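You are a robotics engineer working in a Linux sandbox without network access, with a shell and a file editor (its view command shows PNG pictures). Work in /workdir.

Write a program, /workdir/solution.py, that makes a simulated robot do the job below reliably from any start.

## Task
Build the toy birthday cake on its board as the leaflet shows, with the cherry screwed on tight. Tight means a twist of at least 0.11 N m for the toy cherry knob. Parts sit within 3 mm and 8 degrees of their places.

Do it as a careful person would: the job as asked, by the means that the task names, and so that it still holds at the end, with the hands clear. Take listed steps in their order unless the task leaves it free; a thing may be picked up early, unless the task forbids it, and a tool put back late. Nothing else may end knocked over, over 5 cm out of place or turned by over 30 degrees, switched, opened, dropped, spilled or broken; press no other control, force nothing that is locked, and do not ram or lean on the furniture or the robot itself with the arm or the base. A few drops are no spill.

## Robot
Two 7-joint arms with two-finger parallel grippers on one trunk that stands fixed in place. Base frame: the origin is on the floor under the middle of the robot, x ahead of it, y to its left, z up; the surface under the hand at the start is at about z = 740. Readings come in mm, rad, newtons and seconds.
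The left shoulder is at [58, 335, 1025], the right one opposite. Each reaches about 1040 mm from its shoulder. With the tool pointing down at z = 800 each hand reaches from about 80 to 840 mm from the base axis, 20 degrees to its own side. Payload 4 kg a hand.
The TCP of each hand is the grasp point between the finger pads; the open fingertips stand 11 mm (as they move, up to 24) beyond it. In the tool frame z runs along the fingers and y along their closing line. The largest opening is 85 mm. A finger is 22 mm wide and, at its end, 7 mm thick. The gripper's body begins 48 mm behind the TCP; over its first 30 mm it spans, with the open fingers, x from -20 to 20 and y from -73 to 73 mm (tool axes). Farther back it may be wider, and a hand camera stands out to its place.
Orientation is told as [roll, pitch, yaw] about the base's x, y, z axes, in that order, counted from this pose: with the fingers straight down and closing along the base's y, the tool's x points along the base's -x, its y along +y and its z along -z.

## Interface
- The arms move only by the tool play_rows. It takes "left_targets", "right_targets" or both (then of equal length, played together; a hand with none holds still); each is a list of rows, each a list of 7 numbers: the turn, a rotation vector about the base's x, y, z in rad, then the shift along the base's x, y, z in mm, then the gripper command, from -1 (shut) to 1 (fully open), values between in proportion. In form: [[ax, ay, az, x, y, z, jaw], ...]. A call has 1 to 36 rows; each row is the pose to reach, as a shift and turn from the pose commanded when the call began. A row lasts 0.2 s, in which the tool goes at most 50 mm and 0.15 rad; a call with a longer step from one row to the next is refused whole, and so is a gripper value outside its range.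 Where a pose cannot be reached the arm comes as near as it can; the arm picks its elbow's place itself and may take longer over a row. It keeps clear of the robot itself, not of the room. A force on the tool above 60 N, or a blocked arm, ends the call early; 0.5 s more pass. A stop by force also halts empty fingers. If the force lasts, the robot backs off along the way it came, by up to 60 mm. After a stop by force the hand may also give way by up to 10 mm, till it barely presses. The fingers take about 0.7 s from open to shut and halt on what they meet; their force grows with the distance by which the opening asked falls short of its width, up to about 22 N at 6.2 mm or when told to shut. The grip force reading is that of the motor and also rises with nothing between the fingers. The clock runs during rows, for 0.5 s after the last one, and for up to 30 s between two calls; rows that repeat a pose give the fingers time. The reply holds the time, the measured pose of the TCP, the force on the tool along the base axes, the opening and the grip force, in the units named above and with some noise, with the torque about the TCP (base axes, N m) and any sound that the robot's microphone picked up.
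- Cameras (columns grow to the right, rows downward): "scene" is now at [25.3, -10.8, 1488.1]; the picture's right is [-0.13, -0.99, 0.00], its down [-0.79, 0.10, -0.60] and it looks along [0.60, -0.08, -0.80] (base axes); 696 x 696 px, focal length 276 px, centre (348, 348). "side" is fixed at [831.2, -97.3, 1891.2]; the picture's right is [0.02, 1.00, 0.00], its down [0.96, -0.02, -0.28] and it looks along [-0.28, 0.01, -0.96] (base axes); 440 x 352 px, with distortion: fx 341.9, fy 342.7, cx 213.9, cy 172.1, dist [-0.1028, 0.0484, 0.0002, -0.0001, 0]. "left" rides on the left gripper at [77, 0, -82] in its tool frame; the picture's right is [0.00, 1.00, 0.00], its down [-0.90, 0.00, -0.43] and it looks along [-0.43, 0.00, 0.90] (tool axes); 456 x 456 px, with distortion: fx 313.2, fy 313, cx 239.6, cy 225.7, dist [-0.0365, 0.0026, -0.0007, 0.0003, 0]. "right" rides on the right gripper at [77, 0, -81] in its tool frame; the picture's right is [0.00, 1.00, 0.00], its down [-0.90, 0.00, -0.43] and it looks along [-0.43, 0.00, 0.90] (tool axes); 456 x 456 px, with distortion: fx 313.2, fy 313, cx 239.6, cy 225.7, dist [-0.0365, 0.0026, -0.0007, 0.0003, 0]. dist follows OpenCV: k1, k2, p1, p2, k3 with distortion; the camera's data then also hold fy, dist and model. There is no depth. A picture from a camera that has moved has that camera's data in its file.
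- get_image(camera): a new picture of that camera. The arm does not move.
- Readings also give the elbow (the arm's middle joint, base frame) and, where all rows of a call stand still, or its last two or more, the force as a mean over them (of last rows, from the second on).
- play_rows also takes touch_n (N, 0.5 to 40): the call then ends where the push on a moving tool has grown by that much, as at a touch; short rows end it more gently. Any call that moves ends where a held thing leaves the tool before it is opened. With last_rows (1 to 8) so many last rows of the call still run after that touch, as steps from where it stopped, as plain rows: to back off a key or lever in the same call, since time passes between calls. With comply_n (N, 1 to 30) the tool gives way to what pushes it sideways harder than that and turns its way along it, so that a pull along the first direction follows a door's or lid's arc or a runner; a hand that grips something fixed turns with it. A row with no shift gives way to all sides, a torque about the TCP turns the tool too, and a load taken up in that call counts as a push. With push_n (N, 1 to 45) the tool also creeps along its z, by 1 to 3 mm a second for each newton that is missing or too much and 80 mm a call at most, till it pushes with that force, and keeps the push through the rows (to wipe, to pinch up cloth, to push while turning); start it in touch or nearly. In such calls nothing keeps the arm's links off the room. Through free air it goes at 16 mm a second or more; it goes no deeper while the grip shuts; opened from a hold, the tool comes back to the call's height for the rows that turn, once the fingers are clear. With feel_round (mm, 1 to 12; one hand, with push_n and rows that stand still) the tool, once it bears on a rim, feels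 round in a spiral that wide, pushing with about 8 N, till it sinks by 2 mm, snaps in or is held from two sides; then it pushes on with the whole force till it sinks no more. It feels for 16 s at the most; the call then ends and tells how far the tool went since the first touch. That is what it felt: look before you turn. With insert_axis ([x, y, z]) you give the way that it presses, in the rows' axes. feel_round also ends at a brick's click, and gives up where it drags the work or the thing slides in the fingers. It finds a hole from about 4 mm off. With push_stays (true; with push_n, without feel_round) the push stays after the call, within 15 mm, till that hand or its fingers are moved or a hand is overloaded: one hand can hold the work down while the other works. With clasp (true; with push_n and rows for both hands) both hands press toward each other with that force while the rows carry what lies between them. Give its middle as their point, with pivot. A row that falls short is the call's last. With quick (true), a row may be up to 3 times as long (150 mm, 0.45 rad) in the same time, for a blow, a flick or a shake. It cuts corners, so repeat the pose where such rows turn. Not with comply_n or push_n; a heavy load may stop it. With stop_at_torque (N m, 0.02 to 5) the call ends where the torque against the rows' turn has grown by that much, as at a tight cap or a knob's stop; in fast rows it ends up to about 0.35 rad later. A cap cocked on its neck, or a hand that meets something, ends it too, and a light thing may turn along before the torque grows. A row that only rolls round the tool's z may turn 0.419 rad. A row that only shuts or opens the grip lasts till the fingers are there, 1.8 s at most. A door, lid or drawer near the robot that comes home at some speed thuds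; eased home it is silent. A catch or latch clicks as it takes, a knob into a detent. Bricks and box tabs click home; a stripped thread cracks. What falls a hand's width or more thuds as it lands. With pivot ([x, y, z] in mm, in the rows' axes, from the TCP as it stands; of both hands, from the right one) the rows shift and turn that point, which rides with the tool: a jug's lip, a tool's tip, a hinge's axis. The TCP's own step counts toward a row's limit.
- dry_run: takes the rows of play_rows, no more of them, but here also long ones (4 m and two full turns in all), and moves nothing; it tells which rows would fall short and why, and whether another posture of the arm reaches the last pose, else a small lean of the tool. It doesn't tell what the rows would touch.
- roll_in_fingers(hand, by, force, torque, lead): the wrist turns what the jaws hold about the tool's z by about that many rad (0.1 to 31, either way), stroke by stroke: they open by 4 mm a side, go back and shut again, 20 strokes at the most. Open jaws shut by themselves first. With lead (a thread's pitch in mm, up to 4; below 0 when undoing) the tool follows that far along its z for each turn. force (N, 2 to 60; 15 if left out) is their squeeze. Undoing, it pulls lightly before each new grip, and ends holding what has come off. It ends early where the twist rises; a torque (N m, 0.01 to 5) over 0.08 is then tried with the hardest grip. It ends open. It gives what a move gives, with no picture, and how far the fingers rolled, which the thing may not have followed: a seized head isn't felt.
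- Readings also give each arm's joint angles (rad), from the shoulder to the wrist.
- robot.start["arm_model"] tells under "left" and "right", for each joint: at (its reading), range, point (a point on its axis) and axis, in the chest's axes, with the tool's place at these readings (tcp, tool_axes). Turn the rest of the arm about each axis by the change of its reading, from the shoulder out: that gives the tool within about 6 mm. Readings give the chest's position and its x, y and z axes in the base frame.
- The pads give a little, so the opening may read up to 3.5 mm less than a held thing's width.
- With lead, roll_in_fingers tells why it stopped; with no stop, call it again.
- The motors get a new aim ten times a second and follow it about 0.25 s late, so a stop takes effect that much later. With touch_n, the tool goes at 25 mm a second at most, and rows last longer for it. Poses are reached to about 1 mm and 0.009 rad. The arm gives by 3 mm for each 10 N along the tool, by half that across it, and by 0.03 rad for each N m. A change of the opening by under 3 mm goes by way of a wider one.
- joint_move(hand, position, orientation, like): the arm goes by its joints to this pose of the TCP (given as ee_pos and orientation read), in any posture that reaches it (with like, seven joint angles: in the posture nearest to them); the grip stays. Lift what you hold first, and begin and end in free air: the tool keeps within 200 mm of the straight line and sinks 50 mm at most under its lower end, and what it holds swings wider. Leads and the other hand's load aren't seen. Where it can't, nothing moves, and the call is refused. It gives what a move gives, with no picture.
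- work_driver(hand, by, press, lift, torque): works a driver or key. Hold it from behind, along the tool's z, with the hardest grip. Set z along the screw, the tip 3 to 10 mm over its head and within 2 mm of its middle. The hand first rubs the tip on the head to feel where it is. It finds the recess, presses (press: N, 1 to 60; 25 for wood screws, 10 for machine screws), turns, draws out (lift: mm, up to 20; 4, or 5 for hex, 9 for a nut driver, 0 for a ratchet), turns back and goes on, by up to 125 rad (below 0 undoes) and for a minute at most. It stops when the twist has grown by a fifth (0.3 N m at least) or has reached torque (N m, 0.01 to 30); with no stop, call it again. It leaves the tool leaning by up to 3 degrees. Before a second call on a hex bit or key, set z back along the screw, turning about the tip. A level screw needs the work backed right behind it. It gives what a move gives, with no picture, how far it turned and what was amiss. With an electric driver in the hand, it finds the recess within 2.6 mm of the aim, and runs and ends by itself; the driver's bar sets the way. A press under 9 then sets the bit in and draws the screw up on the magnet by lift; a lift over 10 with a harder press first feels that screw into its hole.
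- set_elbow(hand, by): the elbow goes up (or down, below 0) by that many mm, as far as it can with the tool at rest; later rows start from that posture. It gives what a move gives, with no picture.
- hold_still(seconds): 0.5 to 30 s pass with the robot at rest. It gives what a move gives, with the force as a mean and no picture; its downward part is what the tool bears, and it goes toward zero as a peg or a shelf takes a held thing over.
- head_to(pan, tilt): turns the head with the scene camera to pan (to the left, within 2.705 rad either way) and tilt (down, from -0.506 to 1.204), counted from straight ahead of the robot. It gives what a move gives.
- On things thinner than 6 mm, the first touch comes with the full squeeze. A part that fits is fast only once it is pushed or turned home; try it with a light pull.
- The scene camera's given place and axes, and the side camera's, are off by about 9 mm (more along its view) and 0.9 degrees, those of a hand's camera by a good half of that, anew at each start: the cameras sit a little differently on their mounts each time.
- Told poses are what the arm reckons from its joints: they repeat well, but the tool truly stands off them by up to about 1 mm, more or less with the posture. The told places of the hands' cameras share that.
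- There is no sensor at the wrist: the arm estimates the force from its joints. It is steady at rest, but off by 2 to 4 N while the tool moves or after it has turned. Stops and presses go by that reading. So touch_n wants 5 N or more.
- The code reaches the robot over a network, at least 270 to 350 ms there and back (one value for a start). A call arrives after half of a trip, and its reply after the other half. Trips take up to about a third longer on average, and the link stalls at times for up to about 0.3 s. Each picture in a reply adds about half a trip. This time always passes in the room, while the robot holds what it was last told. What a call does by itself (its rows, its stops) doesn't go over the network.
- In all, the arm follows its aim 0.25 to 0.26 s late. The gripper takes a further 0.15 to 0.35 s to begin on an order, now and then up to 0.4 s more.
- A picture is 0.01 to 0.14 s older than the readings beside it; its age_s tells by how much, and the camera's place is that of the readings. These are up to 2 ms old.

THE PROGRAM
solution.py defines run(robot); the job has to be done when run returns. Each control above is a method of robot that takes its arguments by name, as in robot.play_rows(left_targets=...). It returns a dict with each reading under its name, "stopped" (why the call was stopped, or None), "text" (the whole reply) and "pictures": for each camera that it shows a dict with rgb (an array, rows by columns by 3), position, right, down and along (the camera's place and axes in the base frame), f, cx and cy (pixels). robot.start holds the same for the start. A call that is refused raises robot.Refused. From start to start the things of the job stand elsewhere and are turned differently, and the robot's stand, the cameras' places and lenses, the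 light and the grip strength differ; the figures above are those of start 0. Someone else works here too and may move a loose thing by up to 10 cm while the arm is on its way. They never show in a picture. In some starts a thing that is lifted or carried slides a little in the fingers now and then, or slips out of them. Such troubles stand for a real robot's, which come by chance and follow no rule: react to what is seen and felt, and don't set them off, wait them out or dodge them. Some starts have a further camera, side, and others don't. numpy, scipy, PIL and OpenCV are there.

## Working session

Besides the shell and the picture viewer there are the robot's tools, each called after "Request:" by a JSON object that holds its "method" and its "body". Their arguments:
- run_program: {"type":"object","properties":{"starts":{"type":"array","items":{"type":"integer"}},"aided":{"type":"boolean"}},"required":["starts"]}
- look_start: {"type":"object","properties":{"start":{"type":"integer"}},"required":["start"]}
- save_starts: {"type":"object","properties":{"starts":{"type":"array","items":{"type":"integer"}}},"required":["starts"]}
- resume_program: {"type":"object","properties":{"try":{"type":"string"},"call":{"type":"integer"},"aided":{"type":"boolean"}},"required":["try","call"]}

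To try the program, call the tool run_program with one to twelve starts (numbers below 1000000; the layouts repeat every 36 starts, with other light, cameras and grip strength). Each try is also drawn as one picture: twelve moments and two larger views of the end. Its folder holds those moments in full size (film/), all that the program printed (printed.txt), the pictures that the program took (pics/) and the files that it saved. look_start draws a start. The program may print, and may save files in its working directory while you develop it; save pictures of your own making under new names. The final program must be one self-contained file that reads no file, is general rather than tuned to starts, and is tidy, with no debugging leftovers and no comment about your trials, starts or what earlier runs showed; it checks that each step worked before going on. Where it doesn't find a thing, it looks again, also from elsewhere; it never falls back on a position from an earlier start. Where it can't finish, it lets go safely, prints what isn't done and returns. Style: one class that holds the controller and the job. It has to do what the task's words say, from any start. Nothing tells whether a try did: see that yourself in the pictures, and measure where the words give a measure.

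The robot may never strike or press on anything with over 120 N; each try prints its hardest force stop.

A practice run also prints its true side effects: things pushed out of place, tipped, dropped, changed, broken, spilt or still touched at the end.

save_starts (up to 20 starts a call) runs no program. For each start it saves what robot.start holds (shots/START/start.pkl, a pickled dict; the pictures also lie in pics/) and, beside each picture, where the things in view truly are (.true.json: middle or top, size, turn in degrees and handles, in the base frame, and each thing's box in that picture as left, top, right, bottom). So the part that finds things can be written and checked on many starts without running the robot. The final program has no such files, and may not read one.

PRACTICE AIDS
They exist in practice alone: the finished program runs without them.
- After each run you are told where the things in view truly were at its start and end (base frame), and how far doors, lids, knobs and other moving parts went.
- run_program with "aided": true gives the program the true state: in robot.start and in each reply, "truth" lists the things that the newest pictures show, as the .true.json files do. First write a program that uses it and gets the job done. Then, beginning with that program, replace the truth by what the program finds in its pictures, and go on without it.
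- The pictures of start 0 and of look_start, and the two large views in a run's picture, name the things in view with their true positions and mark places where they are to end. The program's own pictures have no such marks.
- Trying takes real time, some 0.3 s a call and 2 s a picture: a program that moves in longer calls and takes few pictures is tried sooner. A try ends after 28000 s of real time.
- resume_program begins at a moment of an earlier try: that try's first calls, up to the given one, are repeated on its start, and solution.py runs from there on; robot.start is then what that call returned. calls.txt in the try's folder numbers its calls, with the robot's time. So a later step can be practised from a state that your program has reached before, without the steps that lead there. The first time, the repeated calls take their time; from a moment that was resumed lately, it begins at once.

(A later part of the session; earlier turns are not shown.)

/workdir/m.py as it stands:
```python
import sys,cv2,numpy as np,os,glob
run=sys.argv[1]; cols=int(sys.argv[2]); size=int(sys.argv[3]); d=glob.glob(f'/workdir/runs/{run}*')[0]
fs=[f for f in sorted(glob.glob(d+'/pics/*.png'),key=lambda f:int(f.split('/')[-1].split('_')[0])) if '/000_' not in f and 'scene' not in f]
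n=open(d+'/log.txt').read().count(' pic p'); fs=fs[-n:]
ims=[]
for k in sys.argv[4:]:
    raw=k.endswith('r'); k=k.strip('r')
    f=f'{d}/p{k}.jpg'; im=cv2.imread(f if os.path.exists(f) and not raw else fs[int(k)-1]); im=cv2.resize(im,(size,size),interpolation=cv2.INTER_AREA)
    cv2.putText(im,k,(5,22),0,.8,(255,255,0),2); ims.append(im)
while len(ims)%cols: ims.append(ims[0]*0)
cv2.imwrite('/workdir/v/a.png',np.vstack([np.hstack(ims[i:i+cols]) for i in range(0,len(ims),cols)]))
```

```bash
cd /workdir && python3 m.py 024_start18 2 800 30 33; cat snags.py; cat pinstat.py
```

```text
import re,sys,glob,numpy as np
np.set_printoptions(precision=1,suppress=True)
vec=lambda s:np.array([float(x) for x in s.split()])
for d in sorted(sum([glob.glob('runs/%s*'%a) for a in sys.argv[1:]],[])):
    L=open(d+'/log.txt').read().split('\n'); name='';tries=[];moves=[]
    for l in L:
        if l.startswith('====='): name=l.split()[1]
        m=re.match(r' +\. [\d.]+ (.) (\d+) \[(.*?)\] e \[(.*?)\] F \[(.*?)\] Tz \S+ gap (\S+) f (\S+) ?(\d*)(.*)',l)
        if m and m.group(8) in('5','6','7','12','10'): moves.append((vec(m.group(3)),vec(m.group(4)),vec(m.group(5)),'stopped' in l,float(m.group(7))))
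        elif m: moves=[]
        m=re.match(r'  left (\S+) (SNAG)? \[(.*?)\]',l)
        if m:
            off=vec(m.group(3))
            if not off.any(): tries=[]
            tries.append((float(m.group(1)),off,moves)); moves=[]
            if (not m.group(2) or len(tries)==5) and len(tries)>1:
                ax=(tries[1][2][0][0]-tries[0][2][0][0])[:2]; ax/=np.linalg.norm(ax); A=np.array([ax,[-ax[1],ax[0]]])
                print(d[5:8],d[14:],name[:6],'f%d'%tries[0][2][0][4],' | '.join('%s:'%(t[1])+' '.join('(%.1f,%.1f,%.1f)%s'%(*(A@mv[1][:2]),mv[1][2]+1,'' if mv[3] else 'n') for mv in t[2]) for t in tries[:5]))
from dev import *
vec=lambda s:np.array([float(x) for x in s.split()])
rows=[]
for d in sorted(sum([glob.glob('runs/%s*'%a) for a in sys.argv[1:]],[])):
    fs=[f for f in sorted(glob.glob(d+'/pics/*.png'),key=lambda f:int(f.split('/')[-1].split('_')[0])) if '/000_' not in f and 'scene' not in f]
    txt=open(d+'/log.txt').read(); fs=fs[-txt.count(' pic p'):]; st=pickle.load(open(d+'/states.pkl','rb'))
    name='';cur=None
    for l in txt.split('\n'):
        if l.startswith('====='): name=l.split()[1]
        if name not in('berry','candle'): continue
        m=re.match(r'  hold p(\d+) (\S+) \[(.*?)\] (\S+) (\S+) \[(.*?)\] (\S+) (\w*)',l)
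        if m:
            j=json.load(open(fs[int(m.group(1))-1][:-4]+'.json')); told=pose(j['position']); told[:3,:3]=np.array([j['right'],j['down'],j['along']]).T; T=told@inv(MOUNT)
            ax=unit(np.cross(T[:3,1],UP)); cur=dict(run=d[5:8]+'_'+d[14:],n=name[0]+m.group(1),hand=fs[int(m.group(1))-1].split('_')[-1][0],hold=vec(m.group(3))[0],sl=bool(m.group(8)),out=ax[:2]@unit((T-st[0]['board'])[:2,3]),tilt=np.arcsin(T[:3,2]@ax)/DEG,ax=ax,ay=T[:3,1],pre=None)
        m=re.match(r'  board p\d+ sup (\S+) seen \S+ \[(.*?)\]',l)
        if m and cur: cur['board']=vec(m.group(2))@cur['ax']; cur['by']=vec(m.group(2))@cur['ay']
        m=re.match(r'  host sup (\S+) seen (\S+) \[(.*?)\]',l)
        if m and cur: cur['host']=vec(m.group(3))@cur['ax']; cur['hy']=vec(m.group(3))@cur['ay']; cur['seen']=float(m.group(2)); cur['hz']=vec(m.group(3))[2]
        m=re.match(r' +\. [\d.]+ (.) (\d+) \[(.*?)\] e \[(.*?)\] F \[(.*?)\] Tz \S+ gap (\S+) f (\S+) 7',l)
        if m and cur and 'host' in cur:
            e=vec(m.group(4)); cur['snag']=e[2]>4; cur['e']=e@cur['ax']; cur['ey']=e[:2]@cur['ay'][:2]; cur['z']=e[2]+1; rows.append(cur); cur=None
rows=[r for r in rows if not r['sl']]
for sn in (1,0):
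    for r in sorted([r for r in rows if r['snag']==sn],key=lambda r:r['out']):
        if sn: print(r['run'],r['n'],r['hand'],*['%s %5.1f'%(k,r[k]) for k in('out','tilt','hold','board','host','seen','hy','e','ey','z')])
    for o in (1,-1):
        R=[r for r in rows if r['snag']==sn and r['out']*o>0]
        print('snag',sn,'out',o,len(R),*['%s %.2f±%.2f'%(k,np.mean([r[k] for r in R]),np.std([r[k] for r in R])) for k in('tilt','hold','board','host','hy','e','ey')])
```

View /workdir/v/a.png

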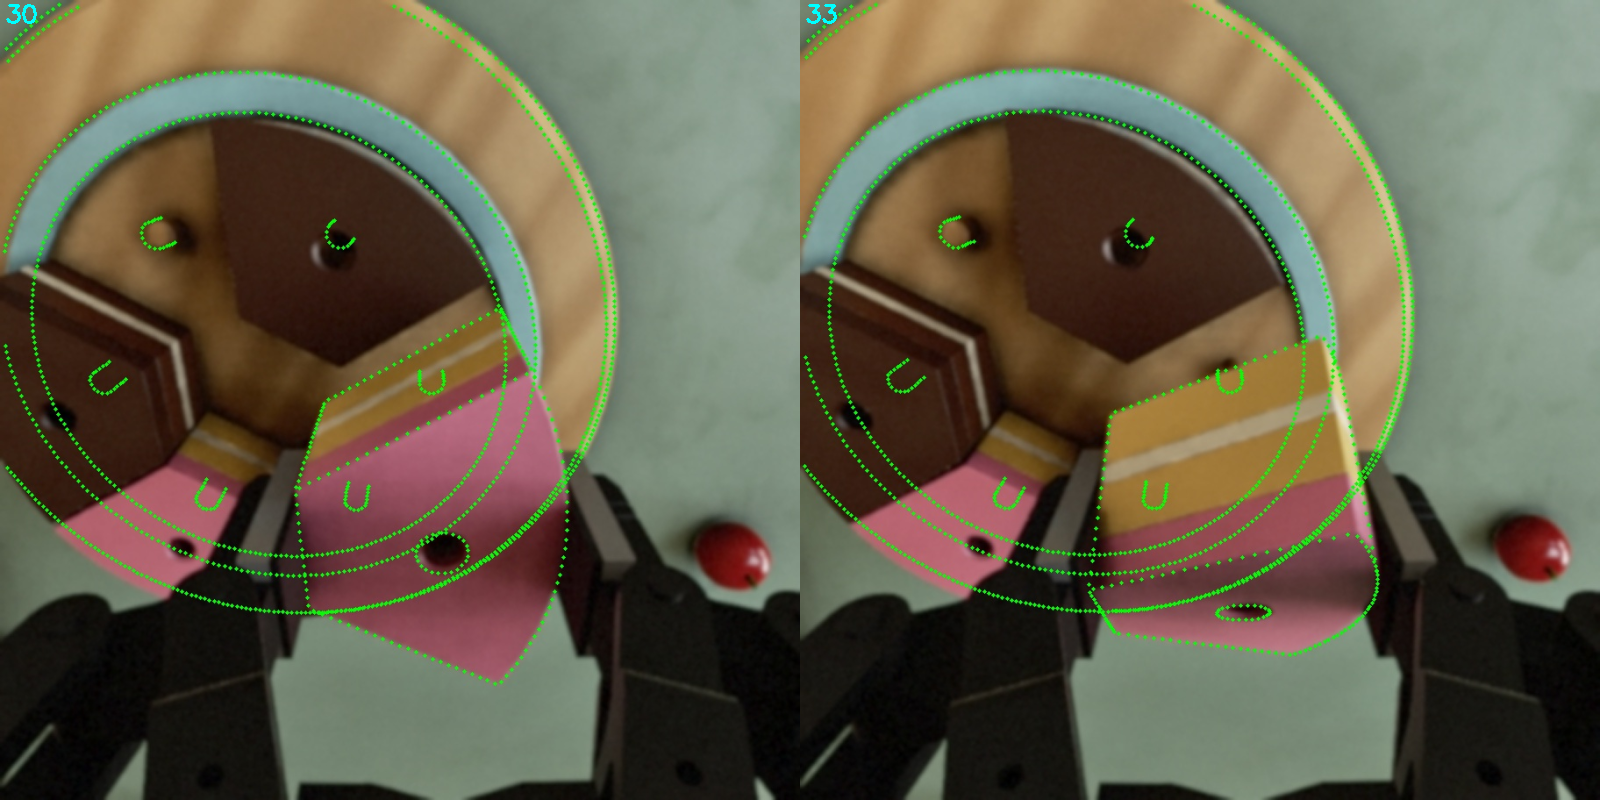

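```bash
cd /workdir; python3 snags.py 023 024 | cut -c1-260
```

```text
023 17 berry f41 [0. 0.]:(0.1,0.4,0.5)n | [0.5 0. ]:(0.6,0.3,0.9)n
023 17 berry f41 [0. 0.]:(0.1,0.4,0.5)n | [0.5 0. ]:(0.6,0.3,0.9)n | [0.5 0. ]:(0.5,-0.2,1.0)n
023 17 berry f41 [0. 0.]:(0.1,0.4,0.5)n | [0.5 0. ]:(0.6,0.3,0.9)n | [0.5 0. ]:(0.5,-0.2,1.0)n | [0.5 0. ]:(0.2,-0.7,1.3)n
023 17 candle f41 [0. 0.]:(0.1,0.4,0.5)n | [0.5 0. ]:(0.6,0.3,0.9)n | [0.5 0. ]:(0.5,-0.2,1.0)n | [0.5 0. ]:(0.2,-0.7,1.3)n | [0.5 0. ]:(-0.3,0.2,0.7)n
023 17 candle f41 [0. 0.]:(0.1,0.4,0.5)n | [0.5 0. ]:(0.6,0.3,0.9)n | [0.5 0. ]:(0.5,-0.2,1.0)n | [0.5 0. ]:(0.2,-0.7,1.3)n | [0.5 0. ]:(-0.3,0.2,0.7)n
023 17 candle f41 [0. 0.]:(0.1,0.4,0.5)n | [0.5 0. ]:(0.6,0.3,0.9)n | [0.5 0. ]:(0.5,-0.2,1.0)n | [0.5 0. ]:(0.2,-0.7,1.3)n | [0.5 0. ]:(-0.3,0.2,0.7)n
023 18 chocol f21 [0. 0.]:(0.2,-0.3,11.0) (-0.0,-0.1,10.4) | [1.3 0. ]:(-0.6,-0.2,1.9)n
023 18 chocol f21 [0. 0.]:(0.2,-0.1,10.2) (-1.0,-0.6,8.7)n | [1.3 0. ]:(-1.0,-0.3,2.1)n
023 18 pink f22 [0. 0.]:(-0.4,-0.3,38.5) (-4.6,0.7,26.1) | [1.3 0. ]:(-1.3,0.5,28.3) (-3.2,0.8,23.1) | [2.6 0. ]:(-1.2,0.9,25.5) (-2.4,0.8,23.0) | [1.3 1.3]:(0.0,-0.7,23.6) (0.0,-1.1,23.9) | [ 1.3 -1.3]:(0.3,0.6,24.4) (0.3,-0.2,24.5)
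023 18 pink f21 [0. 0.]:(0.3,-0.7,35.0) (0.4,-0.3,31.3) | [1.3 0. ]:(-0.0,0.1,30.5) (1.1,-0.6,23.1) | [2.6 0. ]:(-1.1,0.3,23.7) (-0.8,-0.5,22.6) | [1.3 1.3]:(0.2,-0.1,22.6) (-0.4,-0.1,21.0) | [2.6 1.3]:(-0.5,0.5,20.3) (0.0,1.7,19.4)
023 18 pink f21 [0. 0.]:(-0.1,0.3,11.2) (-0.8,-0.1,9.7) | [1.3 0. ]:(0.7,1.6,11.9) (0.4,1.4,11.9) | [-1.3  0. ]:(0.8,-0.6,7.5) (0.8,-0.4,4.0)n
023 18 core f21 [0. 0.]:(-0.5,-0.2,34.6) (-0.2,-0.4,33.4) | [1.3 0. ]:(-0.3,-0.1,34.8) (0.2,-0.1,34.3) | [-1.3  0. ]:(-0.1,-0.1,1.0)n
023 19 pink f35 [0. 0.]:(-0.3,-0.7,10.0) (0.1,-0.5,9.7) | [1.3 0. ]:(-0.6,-0.9,1.7)n
023 19 berry f34 [0. 0.]:(0.6,-0.2,0.9)n | [0.5 0. ]:(0.3,-0.1,1.2)n
023 19 berry f34 [0. 0.]:(0.6,-0.2,0.9)n | [0.5 0. ]:(0.3,-0.1,1.2)n | [0.5 0. ]:(-0.4,0.6,12.1) | [1.8 0. ]:(0.2,-0.5,12.1) | [-0.8  0. ]:(0.6,-0.4,13.1)
023 19 berry f34 [0. 0.]:(0.6,-0.2,0.9)n | [0.5 0. ]:(0.3,-0.1,1.2)n | [0.5 0. ]:(-0.4,0.6,12.1) | [1.8 0. ]:(0.2,-0.5,12.1) | [-0.8  0. ]:(0.6,-0.4,13.1)
023 19 berry f34 [0. 0.]:(0.6,-0.2,0.9)n | [0.5 0. ]:(0.3,-0.1,1.2)n | [0.5 0. ]:(-0.4,0.6,12.1) | [1.8 0. ]:(0.2,-0.5,12.1) | [-0.8  0. ]:(0.6,-0.4,13.1)
023 19 candle f34 [0. 0.]:(0.6,-0.2,0.9)n | [0.5 0. ]:(0.3,-0.1,1.2)n | [0.5 0. ]:(-0.4,0.6,12.1) | [1.8 0. ]:(0.2,-0.5,12.1) | [-0.8  0. ]:(0.6,-0.4,13.1)
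023 19 candle f34 [0. 0.]:(0.6,-0.2,0.9)n | [0.5 0. ]:(0.3,-0.1,1.2)n | [0.5 0. ]:(-0.4,0.6,12.1) | [1.8 0. ]:(0.2,-0.5,12.1) | [-0.8  0. ]:(0.6,-0.4,13.1)
023 19 candle f34 [0. 0.]:(0.6,-0.2,0.9)n | [0.5 0. ]:(0.3,-0.1,1.2)n | [0.5 0. ]:(-0.4,0.6,12.1) | [1.8 0. ]:(0.2,-0.5,12.1) | [-0.8  0. ]:(0.6,-0.4,13.1)
023 21 berry f21 [0. 0.]:(0.2,0.2,1.3)n | [0.5 0. ]:(0.4,0.1,0.6)n
023 21 berry f21 [0. 0.]:(0.2,0.2,1.3)n | [0.5 0. ]:(0.4,0.1,0.6)n | [0.5 0. ]:(0.1,-0.6,1.4)n
023 21 berry f21 [0. 0.]:(0.2,0.2,1.3)n | [0.5 0. ]:(0.4,0.1,0.6)n | [0.5 0. ]:(0.1,-0.6,1.4)n | [0.5 0. ]:(-0.2,-0.3,-0.1)n
023 21 candle f21 [0. 0.]:(0.2,0.2,1.3)n | [0.5 0. ]:(0.4,0.1,0.6)n | [0.5 0. ]:(0.1,-0.6,1.4)n | [0.5 0. ]:(-0.2,-0.3,-0.1)n | [0.5 0. ]:(-0.0,-0.4,1.5)n
023 21 candle f21 [0. 0.]:(0.2,0.2,1.3)n | [0.5 0. ]:(0.4,0.1,0.6)n | [0.5 0. ]:(0.1,-0.6,1.4)n | [0.5 0. ]:(-0.2,-0.3,-0.1)n | [0.5 0. ]:(-0.0,-0.4,1.5)n
023 21 candle f21 [0. 0.]:(0.2,0.2,1.3)n | [0.5 0. ]:(0.4,0.1,0.6)n | [0.5 0. ]:(0.1,-0.6,1.4)n | [0.5 0. ]:(-0.2,-0.3,-0.1)n | [0.5 0. ]:(-0.0,-0.4,1.5)n
023 23 pink f36 [0. 0.]:(-0.0,-0.1,9.9) (-0.9,0.7,10.2) | [1.3 0. ]:(-1.0,-0.6,8.2) (-0.8,-0.5,4.9)n | [2.6 0. ]:(-0.2,-0.5,4.5)n | [1.3 1.3]:(1.3,-1.4,5.2) (1.3,-1.3,5.0)n | [ 1.3 -1.3]:(1.1,1.2,6.7) (0.7,0.9,5.4)n
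023 23 pink f36 [0. 0.]:(-0.0,-0.1,9.9) (-0.9,0.7,10.2) | [1.3 0. ]:(-1.0,-0.6,8.2) (-0.8,-0.5,4.9)n | [2.6 0. ]:(-0.2,-0.5,4.5)n | [1.3 1.3]:(1.3,-1.4,5.2) (1.3,-1.3,5.0)n | [ 1.3 -1.3]:(1.1,1.2,6.7) (0.7,0.9,5.4)n
023 23 berry f36 [0. 0.]:(0.0,0.4,0.9)n | [0.5 0. ]:(0.2,-0.3,0.5)n
023 23 berry f36 [0. 0.]:(0.0,0.4,0.9)n | [0.5 0. ]:(0.2,-0.3,0.5)n | [0.5 0. ]:(0.7,0.2,1.7)n
023 23 berry f36 [0. 0.]:(0.0,0.4,0.9)n | [0.5 0. ]:(0.2,-0.3,0.5)n | [0.5 0. ]:(0.7,0.2,1.7)n | [0.5 0. ]:(-0.1,-0.2,1.1)n
023 23 candle f36 [0. 0.]:(0.0,0.4,0.9)n | [0.5 0. ]:(0.2,-0.3,0.5)n | [0.5 0. ]:(0.7,0.2,1.7)n | [0.5 0. ]:(-0.1,-0.2,1.1)n | [0.5 0. ]:(0.4,-0.8,1.6)n
023 23 candle f36 [0. 0.]:(0.0,0.4,0.9)n | [0.5 0. ]:(0.2,-0.3,0.5)n | [0.5 0. ]:(0.7,0.2,1.7)n | [0.5 0. ]:(-0.1,-0.2,1.1)n | [0.5 0. ]:(0.4,-0.8,1.6)n
023 23 candle f36 [0. 0.]:(0.0,0.4,0.9)n | [0.5 0. ]:(0.2,-0.3,0.5)n | [0.5 0. ]:(0.7,0.2,1.7)n | [0.5 0. ]:(-0.1,-0.2,1.1)n | [0.5 0. ]:(0.4,-0.8,1.6)n
023 24 berry f24 [0. 0.]:(0.0,-0.1,0.6)n | [0.5 0. ]:(0.5,0.2,0.8)n
023 24 berry f24 [0. 0.]:(0.0,-0.1,0.6)n | [0.5 0. ]:(0.5,0.2,0.8)n | [0.5 0. ]:(0.5,-0.1,1.6)n
023 24 berry f24 [0. 0.]:(0.0,-0.1,0.6)n | [0.5 0. ]:(0.5,0.2,0.8)n | [0.5 0. ]:(0.5,-0.1,1.6)n | [0.5 0. ]:(-0.0,-0.2,1.0)n
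023 24 candle f24 [0. 0.]:(0.0,-0.1,0.6)n | [0.5 0. ]:(0.5,0.2,0.8)n | [0.5 0. ]:(0.5,-0.1,1.6)n | [0.5 0. ]:(-0.0,-0.2,1.0)n | [0.5 0. ]:(-0.2,0.1,0.5)n
023 24 candle f24 [0. 0.]:(0.0,-0.1,0.6)n | [0.5 0. ]:(0.5,0.2,0.8)n | [0.5 0. ]:(0.5,-0.1,1.6)n | [0.5 0. ]:(-0.0,-0.2,1.0)n | [0.5 0. ]:(-0.2,0.1,0.5)n
023 24 candle f24 [0. 0.]:(0.0,-0.1,0.6)n | [0.5 0. ]:(0.5,0.2,0.8)n | [0.5 0. ]:(0.5,-0.1,1.6)n | [0.5 0. ]:(-0.0,-0.2,1.0)n | [0.5 0. ]:(-0.2,0.1,0.5)n
023 25 pink f23 [0. 0.]:(-0.4,0.3,9.8) (0.2,-0.2,10.4) | [1.3 0. ]:(-0.4,-0.3,10.9) (-0.2,-0.2,10.6) | [-1.3  0. ]:(0.0,0.5,1.1)n
023 25 berry f24 [0. 0.]:(-0.1,0.1,0.2)n | [0.5 0. ]:(-0.1,0.3,1.0)n
023 25 berry f24 [0. 0.]:(-0.1,0.1,0.2)n | [0.5 0. ]:(-0.1,0.3,1.0)n | [0.5 0. ]:(-0.0,0.1,1.3)n
023 25 berry f24 [0. 0.]:(-0.1,0.1,0.2)n | [0.5 0. ]:(-0.1,0.3,1.0)n | [0.5 0. ]:(-0.0,0.1,1.3)n | [0.5 0. ]:(0.0,0.2,0.8)n
023 25 candle f24 [0. 0.]:(-0.1,0.1,0.2)n | [0.5 0. ]:(-0.1,0.3,1.0)n | [0.5 0. ]:(-0.0,0.1,1.3)n | [0.5 0. ]:(0.0,0.2,0.8)n | [0.5 0. ]:(-0.3,-0.1,1.0)n
023 25 candle f24 [0. 0.]:(-0.1,0.1,0.2)n | [0.5 0. ]:(-0.1,0.3,1.0)n | [0.5 0. ]:(-0.0,0.1,1.3)n | [0.5 0. ]:(0.0,0.2,0.8)n | [0.5 0. ]:(-0.3,-0.1,1.0)n
023 25 candle f24 [0. 0.]:(-0.1,0.1,0.2)n | [0.5 0. ]:(-0.1,0.3,1.0)n | [0.5 0. ]:(-0.0,0.1,1.3)n | [0.5 0. ]:(0.0,0.2,0.8)n | [0.5 0. ]:(-0.3,-0.1,1.0)n
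023 26 berry f27 [0. 0.]:(0.0,0.4,0.5)n | [0.5 0. ]:(-0.3,0.5,0.6)n
023 26 berry f27 [0. 0.]:(0.0,0.4,0.5)n | [0.5 0. ]:(-0.3,0.5,0.6)n | [0.5 0. ]:(0.2,0.2,10.7) | [1.8 0. ]:(0.5,-0.3,0.8)n
023 26 berry f27 [0. 0.]:(0.0,0.4,0.5)n | [0.5 0. ]:(-0.3,0.5,0.6)n | [0.5 0. ]:(0.2,0.2,10.7) | [1.8 0. ]:(0.5,-0.3,0.8)n | [0.5 0. ]:(0.0,-0.1,13.5)
023 26 candle f27 [0. 0.]:(0.0,0.4,0.5)n | [0.5 0. ]:(-0.3,0.5,0.6)n | [0.5 0. ]:(0.2,0.2,10.7) | [1.8 0. ]:(0.5,-0.3,0.8)n | [0.5 0. ]:(0.0,-0.1,13.5)
023 26 candle f27 [0. 0.]:(0.0,0.4,0.5)n | [0.5 0. ]:(-0.3,0.5,0.6)n | [0.5 0. ]:(0.2,0.2,10.7) | [1.8 0. ]:(0.5,-0.3,0.8)n | [0.5 0. ]:(0.0,-0.1,13.5)
023 26 candle f27 [0. 0.]:(0.0,0.4,0.5)n | [0.5 0. ]:(-0.3,0.5,0.6)n | [0.5 0. ]:(0.2,0.2,10.7) | [1.8 0. ]:(0.5,-0.3,0.8)n | [0.5 0. ]:(0.0,-0.1,13.5)
023 27 chocol f43 [0. 0.]:(0.1,-0.6,5.6)n | [1.3 0. ]:(-0.4,-0.3,1.1)n
023 27 berry f43 [0. 0.]:(0.4,-0.2,0.3)n | [0.5 0. ]:(0.2,0.1,14.1) | [1.8 0. ]:(0.1,-0.5,14.0) | [-0.8  0. ]:(0.7,0.0,1.6)n
023 27 berry f43 [0. 0.]:(0.4,-0.2,0.3)n | [0.5 0. ]:(0.2,0.1,14.1) | [1.8 0. ]:(0.1,-0.5,14.0) | [-0.8  0. ]:(0.7,0.0,1.6)n | [0.5 0. ]:(-0.2,-0.2,0.7)n
023 27 berry f43 [0. 0.]:(0.4,-0.2,0.3)n | [0.5 0. ]:(0.2,0.1,14.1) | [1.8 0. ]:(0.1,-0.5,14.0) | [-0.8  0. ]:(0.7,0.0,1.6)n | [0.5 0. ]:(-0.2,-0.2,0.7)n
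023 27 candle f43 [0. 0.]:(0.4,-0.2,0.3)n | [0.5 0. ]:(0.2,0.1,14.1) | [1.8 0. ]:(0.1,-0.5,14.0) | [-0.8  0. ]:(0.7,0.0,1.6)n | [0.5 0. ]:(-0.2,-0.2,0.7)n
023 27 candle f43 [0. 0.]:(0.4,-0.2,0.3)n | [0.5 0. ]:(0.2,0.1,14.1) | [1.8 0. ]:(0.1,-0.5,14.0) | [-0.8  0. ]:(0.7,0.0,1.6)n | [0.5 0. ]:(-0.2,-0.2,0.7)n
023 27 candle f43 [0. 0.]:(0.4,-0.2,0.3)n | [0.5 0. ]:(0.2,0.1,14.1) | [1.8 0. ]:(0.1,-0.5,14.0) | [-0.8  0. ]:(0.7,0.0,1.6)n | [0.5 0. ]:(-0.2,-0.2,0.7)n
024 13 chocol f29 [0. 0.]:(0.1,0.0,8.9) (0.3,0.1,8.9)n | [1.3 0. ]:(-0.5,-0.4,8.9) (-0.3,-0.1,8.9)n | [-1.3  0. ]:(0.8,-0.2,7.4) (1.1,-0.1,4.8)n | [-2.6  0. ]:(1.4,-0.3,0.7)n
024 13 berry f28 [0. 0.]:(0.1,-0.3,0.0)n | [0.5 0. ]:(0.6,0.2,0.9)n
024 13 berry f28 [0. 0.]:(0.1,-0.3,0.0)n | [0.5 0. ]:(0.6,0.2,0.9)n | [0.5 0. ]:(0.2,0.1,1.1)n
024 13 berry f28 [0. 0.]:(0.1,-0.3,0.0)n | [0.5 0. ]:(0.6,0.2,0.9)n | [0.5 0. ]:(0.2,0.1,1.1)n | [0.5 0. ]:(0.1,-0.2,1.2)n
024 13 candle f28 [0. 0.]:(0.1,-0.3,0.0)n | [0.5 0. ]:(0.6,0.2,0.9)n | [0.5 0. ]:(0.2,0.1,1.1)n | [0.5 0. ]:(0.1,-0.2,1.2)n | [0.5 0. ]:(-0.5,0.3,0.8)n
024 13 candle f28 [0. 0.]:(0.1,-0.3,0.0)n | [0.5 0. ]:(0.6,0.2,0.9)n | [0.5 0. ]:(0.2,0.1,1.1)n | [0.5 0. ]:(0.1,-0.2,1.2)n | [0.5 0. ]:(-0.5,0.3,0.8)n
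024 13 candle f28 [0. 0.]:(0.1,-0.3,0.0)n | [0.5 0. ]:(0.6,0.2,0.9)n | [0.5 0. ]:(0.2,0.1,1.1)n | [0.5 0. ]:(0.1,-0.2,1.2)n | [0.5 0. ]:(-0.5,0.3,0.8)n
024 18 chocol f21 [0. 0.]:(-0.2,-0.3,9.2) (-0.4,-0.2,9.3)n | [1.3 0. ]:(-1.0,-0.4,8.7) (-0.9,-0.4,4.6)n | [2.6 0. ]:(0.0,0.0,3.7)n
024 18 pink f21 [0. 0.]:(-0.1,-0.4,35.1) (1.6,-0.6,27.9) | [1.3 0. ]:(-1.1,0.6,27.0) (-0.5,0.2,22.6) | [2.6 0. ]:(-0.5,0.4,21.7) (-0.8,0.2,21.5) | [3.9 0. ]:(-1.3,0.6,21.4) (-1.0,0.9,21.1) | [2.6 1.3]:(0.1,-0.6,21.3) (0.5,0.2,20.7)
024 18 pink f21 [0. 0.]:(1.0,0.4,13.1) (1.2,-0.2,12.2) | [1.3 0. ]:(-0.4,-0.3,12.8) (0.2,-0.0,12.0) | [-1.3  0. ]:(2.2,-0.5,12.7) (1.9,-0.8,11.9) | [0.  1.3]:(1.5,-0.7,11.3) (1.4,-0.5,11.3) | [1.3 1.3]:(0.1,0.3,11.7) (0.1,0.0,11.3)
024 18 berry f22 [0. 0.]:(0.1,-0.2,0.4)n | [0.5 0. ]:(0.4,0.3,0.4)n
024 18 berry f22 [0. 0.]:(0.1,-0.2,0.4)n | [0.5 0. ]:(0.4,0.3,0.4)n | [0.5 0. ]:(0.2,-0.0,0.5)n
024 18 berry f22 [0. 0.]:(0.1,-0.2,0.4)n | [0.5 0. ]:(0.4,0.3,0.4)n | [0.5 0. ]:(0.2,-0.0,0.5)n | [0.5 0. ]:(-0.1,0.0,0.9)n
024 18 candle f22 [0. 0.]:(0.1,-0.2,0.4)n | [0.5 0. ]:(0.4,0.3,0.4)n | [0.5 0. ]:(0.2,-0.0,0.5)n | [0.5 0. ]:(-0.1,0.0,0.9)n | [0.5 0. ]:(-0.2,-0.2,0.8)n
024 18 candle f22 [0. 0.]:(0.1,-0.2,0.4)n | [0.5 0. ]:(0.4,0.3,0.4)n | [0.5 0. ]:(0.2,-0.0,0.5)n | [0.5 0. ]:(-0.1,0.0,0.9)n | [0.5 0. ]:(-0.2,-0.2,0.8)n
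024 18 candle f22 [0. 0.]:(0.1,-0.2,0.4)n | [0.5 0. ]:(0.4,0.3,0.4)n | [0.5 0. ]:(0.2,-0.0,0.5)n | [0.5 0. ]:(-0.1,0.0,0.9)n | [0.5 0. ]:(-0.2,-0.2,0.8)n
024 20 berry f36 [0. 0.]:(0.2,-0.1,0.4)n | [0.5 0. ]:(-0.0,0.3,0.9)n
024 20 berry f36 [0. 0.]:(0.2,-0.1,0.4)n | [0.5 0. ]:(-0.0,0.3,0.9)n | [0.5 0. ]:(0.4,-0.1,1.6)n
024 20 berry f36 [0. 0.]:(0.2,-0.1,0.4)n | [0.5 0. ]:(-0.0,0.3,0.9)n | [0.5 0. ]:(0.4,-0.1,1.6)n | [0.5 0. ]:(-0.2,-0.1,0.5)n
024 20 candle f36 [0. 0.]:(0.2,-0.1,0.4)n | [0.5 0. ]:(-0.0,0.3,0.9)n | [0.5 0. ]:(0.4,-0.1,1.6)n | [0.5 0. ]:(-0.2,-0.1,0.5)n | [0.5 0. ]:(0.3,-0.1,11.4)
024 20 candle f36 [0. 0.]:(0.2,-0.1,0.4)n | [0.5 0. ]:(-0.0,0.3,0.9)n | [0.5 0. ]:(0.4,-0.1,1.6)n | [0.5 0. ]:(-0.2,-0.1,0.5)n | [0.5 0. ]:(0.3,-0.1,11.4)
024 20 candle f36 [0. 0.]:(0.2,-0.1,0.4)n | [0.5 0. ]:(-0.0,0.3,0.9)n | [0.5 0. ]:(0.4,-0.1,1.6)n | [0.5 0. ]:(-0.2,-0.1,0.5)n | [0.5 0. ]:(0.3,-0.1,11.4)
024 20 candle f36 [0. 0.]:(0.2,-0.1,0.4)n | [0.5 0. ]:(-0.0,0.3,0.9)n | [0.5 0. ]:(0.4,-0.1,1.6)n | [0.5 0. ]:(-0.2,-0.1,0.5)n | [0.5 0. ]:(0.3,-0.1,11.4)
024 22 pink f44 [0. 0.]:(-0.6,-0.2,9.2) (-0.8,-0.3,9.3) | [1.3 0. ]:(-1.0,-0.2,9.7) (-0.5,-0.2,9.9)n | [-1.3  0. ]:(0.3,0.1,10.0) (1.0,0.2,9.7) | [0.  1.3]:(-0.3,1.0,11.7) (-0.6,0.4,11.3) | [ 0.  -1.3]:(-0.1,0.3,2.4)n
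024 22 core f45 [0. 0.]:(0.0,0.3,4.9) (-0.4,0.0,5.0)n | [1.3 0. ]:(-0.6,-0.2,5.4)n | [-1.3  0. ]:(-0.4,0.0,5.3)n | [0.  1.3]:(-0.4,0.0,5.1)n | [ 0.  -1.3]:(-0.6,0.4,5.3) (-0.0,0.5,5.1)n
024 22 berry f44 [0. 0.]:(-0.0,-0.1,0.5)n | [0.5 0. ]:(0.1,-0.2,1.2)n
024 22 berry f44 [0. 0.]:(-0.0,-0.1,0.5)n | [0.5 0. ]:(0.1,-0.2,1.2)n | [0.5 0. ]:(-0.2,0.1,1.5)n
024 22 berry f44 [0. 0.]:(-0.0,-0.1,0.5)n | [0.5 0. ]:(0.1,-0.2,1.2)n | [0.5 0. ]:(-0.2,0.1,1.5)n | [0.5 0. ]:(0.4,0.3,0.8)n
024 22 candle f44 [0. 0.]:(-0.0,-0.1,0.5)n | [0.5 0. ]:(0.1,-0.2,1.2)n | [0.5 0. ]:(-0.2,0.1,1.5)n | [0.5 0. ]:(0.4,0.3,0.8)n | [0.5 0. ]:(0.1,0.4,1.1)n
024 22 candle f44 [0. 0.]:(-0.0,-0.1,0.5)n | [0.5 0. ]:(0.1,-0.2,1.2)n | [0.5 0. ]:(-0.2,0.1,1.5)n | [0.5 0. ]:(0.4,0.3,0.8)n | [0.5 0. ]:(0.1,0.4,1.1)n
024 22 candle f44 [0. 0.]:(-0.0,-0.1,0.5)n | [0.5 0. ]:(0.1,-0.2,1.2)n | [0.5 0. ]:(-0.2,0.1,1.5)n | [0.5 0. ]:(0.4,0.3,0.8)n | [0.5 0. ]:(0.1,0.4,1.1)n
024 28 pink f20 [0. 0.]:(-0.1,-0.1,9.8) (-0.2,0.5,9.3) | [1.3 0. ]:(-0.1,-0.4,11.2) (-0.1,0.2,10.6) | [-1.3  0. ]:(0.4,-0.0,10.2) (0.8,-0.1,10.2) | [0.  1.3]:(-0.5,-0.1,1.0)n
024 28 berry f20 [0. 0.]:(-0.7,0.1,0.2)n | [0.5 0. ]:(0.3,0.1,1.4)n
024 28 berry f20 [0. 0.]:(-0.7,0.1,0.2)n | [0.5 0. ]:(0.3,0.1,1.4)n | [0.5 0. ]:(-0.4,-0.0,1.1)n
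024 28 berry f20 [0. 0.]:(-0.7,0.1,0.2)n | [0.5 0. ]:(0.3,0.1,1.4)n | [0.5 0. ]:(-0.4,-0.0,1.1)n | [0.5 0. ]:(-0.1,0.4,0.5)n
024 28 candle f20 [0. 0.]:(-0.7,0.1,0.2)n | [0.5 0. ]:(0.3,0.1,1.4)n | [0.5 0. ]:(-0.4,-0.0,1.1)n | [0.5 0. ]:(-0.1,0.4,0.5)n | [0.5 0. ]:(-0.3,-0.2,0.7)n
024 28 candle f20 [0. 0.]:(-0.7,0.1,0.2)n | [0.5 0. ]:(0.3,0.1,1.4)n | [0.5 0. ]:(-0.4,-0.0,1.1)n | [0.5 0. ]:(-0.1,0.4,0.5)n | [0.5 0. ]:(-0.3,-0.2,0.7)n
024 28 candle f20 [0. 0.]:(-0.7,0.1,0.2)n | [0.5 0. ]:(0.3,0.1,1.4)n | [0.5 0. ]:(-0.4,-0.0,1.1)n | [0.5 0. ]:(-0.1,0.4,0.5)n | [0.5 0. ]:(-0.3,-0.2,0.7)n
024 29 chocol f28 [0. 0.]:(0.7,-0.3,8.1) (-0.1,0.3,8.5)n | [1.3 0. ]:(-0.7,-0.2,1.1)n
024 29 pink f27 [0. 0.]:(0.1,-0.4,6.9) (-0.0,-0.4,6.9)n | [1.3 0. ]:(-1.1,-0.1,7.0) (-0.8,0.1,6.8)n | [-1.3  0. ]:(1.1,0.1,6.8) (1.0,0.0,6.7)n | [0.  1.3]:(-0.4,-1.1,6.7) (-0.3,-0.8,6.7)n | [ 0.  -1.3]:(-0.4,1.1,6.7) (-0.3,1.1,6.7)n
024 29 pink f27 [0. 0.]:(-0.1,-0.5,10.0) (-0.1,-0.5,9.9) | [1.3 0. ]:(-0.2,0.5,10.4) (-0.5,-0.3,1.4)n
024 29 berry f27 [0. 0.]:(-0.5,0.1,1.2)n | [0.5 0. ]:(0.3,-0.1,1.1)n
024 29 berry f27 [0. 0.]:(-0.5,0.1,1.2)n | [0.5 0. ]:(0.3,-0.1,1.1)n | [0.5 0. ]:(0.3,-0.2,1.2)n
024 29 berry f27 [0. 0.]:(-0.5,0.1,1.2)n | [0.5 0. ]:(0.3,-0.1,1.1)n | [0.5 0. ]:(0.3,-0.2,1.2)n | [0.5 0. ]:(-0.8,-0.6,11.0) | [1.8 0. ]:(0.9,-0.2,13.9)
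024 29 berry f27 [0. 0.]:(-0.5,0.1,1.2)n | [0.5 0. ]:(0.3,-0.1,1.1)n | [0.5 0. ]:(0.3,-0.2,1.2)n | [0.5 0. ]:(-0.8,-0.6,11.0) | [1.8 0. ]:(0.9,-0.2,13.9)
024 29 candle f27 [0. 0.]:(-0.5,0.1,1.2)n | [0.5 0. ]:(0.3,-0.1,1.1)n | [0.5 0. ]:(0.3,-0.2,1.2)n | [0.5 0. ]:(-0.8,-0.6,11.0) | [1.8 0. ]:(0.9,-0.2,13.9)
024 29 candle f27 [0. 0.]:(-0.5,0.1,1.2)n | [0.5 0. ]:(0.3,-0.1,1.1)n | [0.5 0. ]:(0.3,-0.2,1.2)n | [0.5 0. ]:(-0.8,-0.6,11.0) | [1.8 0. ]:(0.9,-0.2,13.9)
024 29 candle f27 [0. 0.]:(-0.5,0.1,1.2)n | [0.5 0. ]:(0.3,-0.1,1.1)n | [0.5 0. ]:(0.3,-0.2,1.2)n | [0.5 0. ]:(-0.8,-0.6,11.0) | [1.8 0. ]:(0.9,-0.2,13.9)
024 30 chocol f24 [0. 0.]:(0.0,0.1,10.1) (0.4,0.5,9.4)n | [1.3 0. ]:(-0.3,0.3,10.1) (0.1,0.3,9.3) | [-1.3  0. ]:(0.7,0.3,10.2) (1.5,0.3,9.5)n | [0.  1.3]:(0.0,-0.3,1.2)n
024 30 pink f24 [0. 0.]:(-0.4,-0.6,10.0) (-0.4,-0.5,10.1) | [1.3 0. ]:(-1.5,-0.8,1.8)n
024 30 berry f23 [0. 0.]:(0.2,0.5,0.2)n | [0.5 0. ]:(-1.3,-0.0,12.3) | [1.8 0. ]:(-0.1,-0.2,3.1)n
024 30 berry f23 [0. 0.]:(0.2,0.5,0.2)n | [0.5 0. ]:(-1.3,-0.0,12.3) | [1.8 0. ]:(-0.1,-0.2,3.1)n | [0.5 0. ]:(-0.1,0.1,0.8)n
024 30 berry f23 [0. 0.]:(0.2,0.5,0.2)n | [0.5 0. ]:(-1.3,-0.0,12.3) | [1.8 0. ]:(-0.1,-0.2,3.1)n | [0.5 0. ]:(-0.1,0.1,0.8)n | [0.5 0. ]:(0.3,-0.3,1.1)n
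024 30 candle f23 [0. 0.]:(0.2,0.5,0.2)n | [0.5 0. ]:(-1.3,-0.0,12.3) | [1.8 0. ]:(-0.1,-0.2,3.1)n | [0.5 0. ]:(-0.1,0.1,0.8)n | [0.5 0. ]:(0.3,-0.3,1.1)n
024 30 candle f23 [0. 0.]:(0.2,0.5,0.2)n | [0.5 0. ]:(-1.3,-0.0,12.3) | [1.8 0. ]:(-0.1,-0.2,3.1)n | [0.5 0. ]:(-0.1,0.1,0.8)n | [0.5 0. ]:(0.3,-0.3,1.1)n
024 30 candle f23 [0. 0.]:(0.2,0.5,0.2)n | [0.5 0. ]:(-1.3,-0.0,12.3) | [1.8 0. ]:(-0.1,-0.2,3.1)n | [0.5 0. ]:(-0.1,0.1,0.8)n | [0.5 0. ]:(0.3,-0.3,1.1)n
024 31 berry f28 [0. 0.]:(-0.3,0.2,0.6)n | [0.5 0. ]:(0.4,-0.1,0.4)n
024 31 berry f28 [0. 0.]:(-0.3,0.2,0.6)n | [0.5 0. ]:(0.4,-0.1,0.4)n | [0.5 0. ]:(-0.1,0.5,12.3) | [1.8 0. ]:(0.2,-0.4,14.1) | [-0.8  0. ]:(-0.5,-0.2,0.7)n
024 31 berry f28 [0. 0.]:(-0.3,0.2,0.6)n | [0.5 0. ]:(0.4,-0.1,0.4)n | [0.5 0. ]:(-0.1,0.5,12.3) | [1.8 0. ]:(0.2,-0.4,14.1) | [-0.8  0. ]:(-0.5,-0.2,0.7)n
024 31 candle f28 [0. 0.]:(-0.3,0.2,0.6)n | [0.5 0. ]:(0.4,-0.1,0.4)n | [0.5 0. ]:(-0.1,0.5,12.3) | [1.8 0. ]:(0.2,-0.4,14.1) | [-0.8  0. ]:(-0.5,-0.2,0.7)n
024 31 candle f28 [0. 0.]:(-0.3,0.2,0.6)n | [0.5 0. ]:(0.4,-0.1,0.4)n | [0.5 0. ]:(-0.1,0.5,12.3) | [1.8 0. ]:(0.2,-0.4,14.1) | [-0.8  0. ]:(-0.5,-0.2,0.7)n
024 31 candle f28 [0. 0.]:(-0.3,0.2,0.6)n | [0.5 0. ]:(0.4,-0.1,0.4)n | [0.5 0. ]:(-0.1,0.5,12.3) | [1.8 0. ]:(0.2,-0.4,14.1) | [-0.8  0. ]:(-0.5,-0.2,0.7)n
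024 32 berry f26 [0. 0.]:(-0.1,0.1,0.6)n | [0.5 0. ]:(0.5,-0.0,13.7) | [1.8 0. ]:(0.3,-0.1,13.2) | [-0.8  0. ]:(-0.8,-0.2,14.2) | [0.5 1.3]:(-0.3,0.8,14.2)
024 32 berry f26 [0. 0.]:(-0.1,0.1,0.6)n | [0.5 0. ]:(0.5,-0.0,13.7) | [1.8 0. ]:(0.3,-0.1,13.2) | [-0.8  0. ]:(-0.8,-0.2,14.2) | [0.5 1.3]:(-0.3,0.8,14.2)
024 32 berry f26 [0. 0.]:(-0.1,0.1,0.6)n | [0.5 0. ]:(0.5,-0.0,13.7) | [1.8 0. ]:(0.3,-0.1,13.2) | [-0.8  0. ]:(-0.8,-0.2,14.2) | [0.5 1.3]:(-0.3,0.8,14.2)
024 32 candle f26 [0. 0.]:(-0.1,0.1,0.6)n | [0.5 0. ]:(0.5,-0.0,13.7) | [1.8 0. ]:(0.3,-0.1,13.2) | [-0.8  0. ]:(-0.8,-0.2,14.2) | [0.5 1.3]:(-0.3,0.8,14.2)
024 32 candle f26 [0. 0.]:(-0.1,0.1,0.6)n | [0.5 0. ]:(0.5,-0.0,13.7) | [1.8 0. ]:(0.3,-0.1,13.2) | [-0.8  0. ]:(-0.8,-0.2,14.2) | [0.5 1.3]:(-0.3,0.8,14.2)
024 32 candle f26 [0. 0.]:(-0.1,0.1,0.6)n | [0.5 0. ]:(0.5,-0.0,13.7) | [1.8 0. ]:(0.3,-0.1,13.2) | [-0.8  0. ]:(-0.8,-0.2,14.2) | [0.5 1.3]:(-0.3,0.8,14.2)
024 33 jam f44 [0. 0.]:(-0.1,-0.0,42.2) (-0.3,0.1,42.0) | [1.3 0. ]:(0.2,-0.3,1.0)n
024 33 berry f44 [0. 0.]:(-0.1,-0.4,0.4)n | [0.5 0. ]:(0.5,0.7,9.8) | [1.8 0. ]:(0.1,0.7,11.5) | [-0.8  0. ]:(-0.0,-0.6,10.0) | [0.5 1.3]:(-0.1,0.3,11.1)
024 33 berry f44 [0. 0.]:(-0.1,-0.4,0.4)n | [0.5 0. ]:(0.5,0.7,9.8) | [1.8 0. ]:(0.1,0.7,11.5) | [-0.8  0. ]:(-0.0,-0.6,10.0) | [0.5 1.3]:(-0.1,0.3,11.1)
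024 33 berry f44 [0. 0.]:(-0.1,-0.4,0.4)n | [0.5 0. ]:(0.5,0.7,9.8) | [1.8 0. ]:(0.1,0.7,11.5) | [-0.8  0. ]:(-0.0,-0.6,10.0) | [0.5 1.3]:(-0.1,0.3,11.1)
024 33 berry f44 [0. 0.]:(-0.1,-0.4,0.4)n | [0.5 0. ]:(0.5,0.7,9.8) | [1.8 0. ]:(0.1,0.7,11.5) | [-0.8  0. ]:(-0.0,-0.6,10.0) | [0.5 1.3]:(-0.1,0.3,11.1)
024 33 candle f44 [0. 0.]:(-0.1,-0.4,0.4)n | [0.5 0. ]:(0.5,0.7,9.8) | [1.8 0. ]:(0.1,0.7,11.5) | [-0.8  0. ]:(-0.0,-0.6,10.0) | [0.5 1.3]:(-0.1,0.3,11.1)
024 33 candle f44 [0. 0.]:(-0.1,-0.4,0.4)n | [0.5 0. ]:(0.5,0.7,9.8) | [1.8 0. ]:(0.1,0.7,11.5) | [-0.8  0. ]:(-0.0,-0.6,10.0) | [0.5 1.3]:(-0.1,0.3,11.1)
024 33 candle f44 [0. 0.]:(-0.1,-0.4,0.4)n | [0.5 0. ]:(0.5,0.7,9.8) | [1.8 0. ]:(0.1,0.7,11.5) | [-0.8  0. ]:(-0.0,-0.6,10.0) | [0.5 1.3]:(-0.1,0.3,11.1)
024 34 berry f38 [0. 0.]:(0.3,-0.3,1.1)n | [0.5 0. ]:(0.0,-0.1,0.7)n
024 34 berry f38 [0. 0.]:(0.3,-0.3,1.1)n | [0.5 0. ]:(0.0,-0.1,0.7)n | [0.5 0. ]:(0.1,-0.3,1.4)n
024 34 berry f38 [0. 0.]:(0.3,-0.3,1.1)n | [0.5 0. ]:(0.0,-0.1,0.7)n | [0.5 0. ]:(0.1,-0.3,1.4)n | [0.5 0. ]:(-0.2,0.0,1.0)n
024 34 candle f38 [0. 0.]:(0.3,-0.3,1.1)n | [0.5 0. ]:(0.0,-0.1,0.7)n | [0.5 0. ]:(0.1,-0.3,1.4)n | [0.5 0. ]:(-0.2,0.0,1.0)n | [0.5 0. ]:(-0.1,0.3,1.3)n
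024 34 candle f38 [0. 0.]:(0.3,-0.3,1.1)n | [0.5 0. ]:(0.0,-0.1,0.7)n | [0.5 0. ]:(0.1,-0.3,1.4)n | [0.5 0. ]:(-0.2,0.0,1.0)n | [0.5 0. ]:(-0.1,0.3,1.3)n
024 34 candle f38 [0. 0.]:(0.3,-0.3,1.1)n | [0.5 0. ]:(0.0,-0.1,0.7)n | [0.5 0. ]:(0.1,-0.3,1.4)n | [0.5 0. ]:(-0.2,0.0,1.0)n | [0.5 0. ]:(-0.1,0.3,1.3)n
024 35 berry f20 [0. 0.]:(0.0,0.2,1.9)n | [0.5 0. ]:(0.7,0.3,10.8) | [1.8 0. ]:(0.4,0.6,11.9) | [-0.8  0. ]:(-0.9,-0.6,11.8) | [0.5 1.3]:(0.3,0.3,12.1)
024 35 berry f20 [0. 0.]:(0.0,0.2,1.9)n | [0.5 0. ]:(0.7,0.3,10.8) | [1.8 0. ]:(0.4,0.6,11.9) | [-0.8  0. ]:(-0.9,-0.6,11.8) | [0.5 1.3]:(0.3,0.3,12.1)
024 35 berry f20 [0. 0.]:(0.0,0.2,1.9)n | [0.5 0. ]:(0.7,0.3,10.8) | [1.8 0. ]:(0.4,0.6,11.9) | [-0.8  0. ]:(-0.9,-0.6,11.8) | [0.5 1.3]:(0.3,0.3,12.1)
024 35 candle f20 [0. 0.]:(0.0,0.2,1.9)n | [0.5 0. ]:(0.7,0.3,10.8) | [1.8 0. ]:(0.4,0.6,11.9) | [-0.8  0. ]:(-0.9,-0.6,11.8) | [0.5 1.3]:(0.3,0.3,12.1)
024 35 candle f20 [0. 0.]:(0.0,0.2,1.9)n | [0.5 0. ]:(0.7,0.3,10.8) | [1.8 0. ]:(0.4,0.6,11.9) | [-0.8  0. ]:(-0.9,-0.6,11.8) | [0.5 1.3]:(0.3,0.3,12.1)
024 35 candle f20 [0. 0.]:(0.0,0.2,1.9)n | [0.5 0. ]:(0.7,0.3,10.8) | [1.8 0. ]:(0.4,0.6,11.9) | [-0.8  0. ]:(-0.9,-0.6,11.8) | [0.5 1.3]:(0.3,0.3,12.1)
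```

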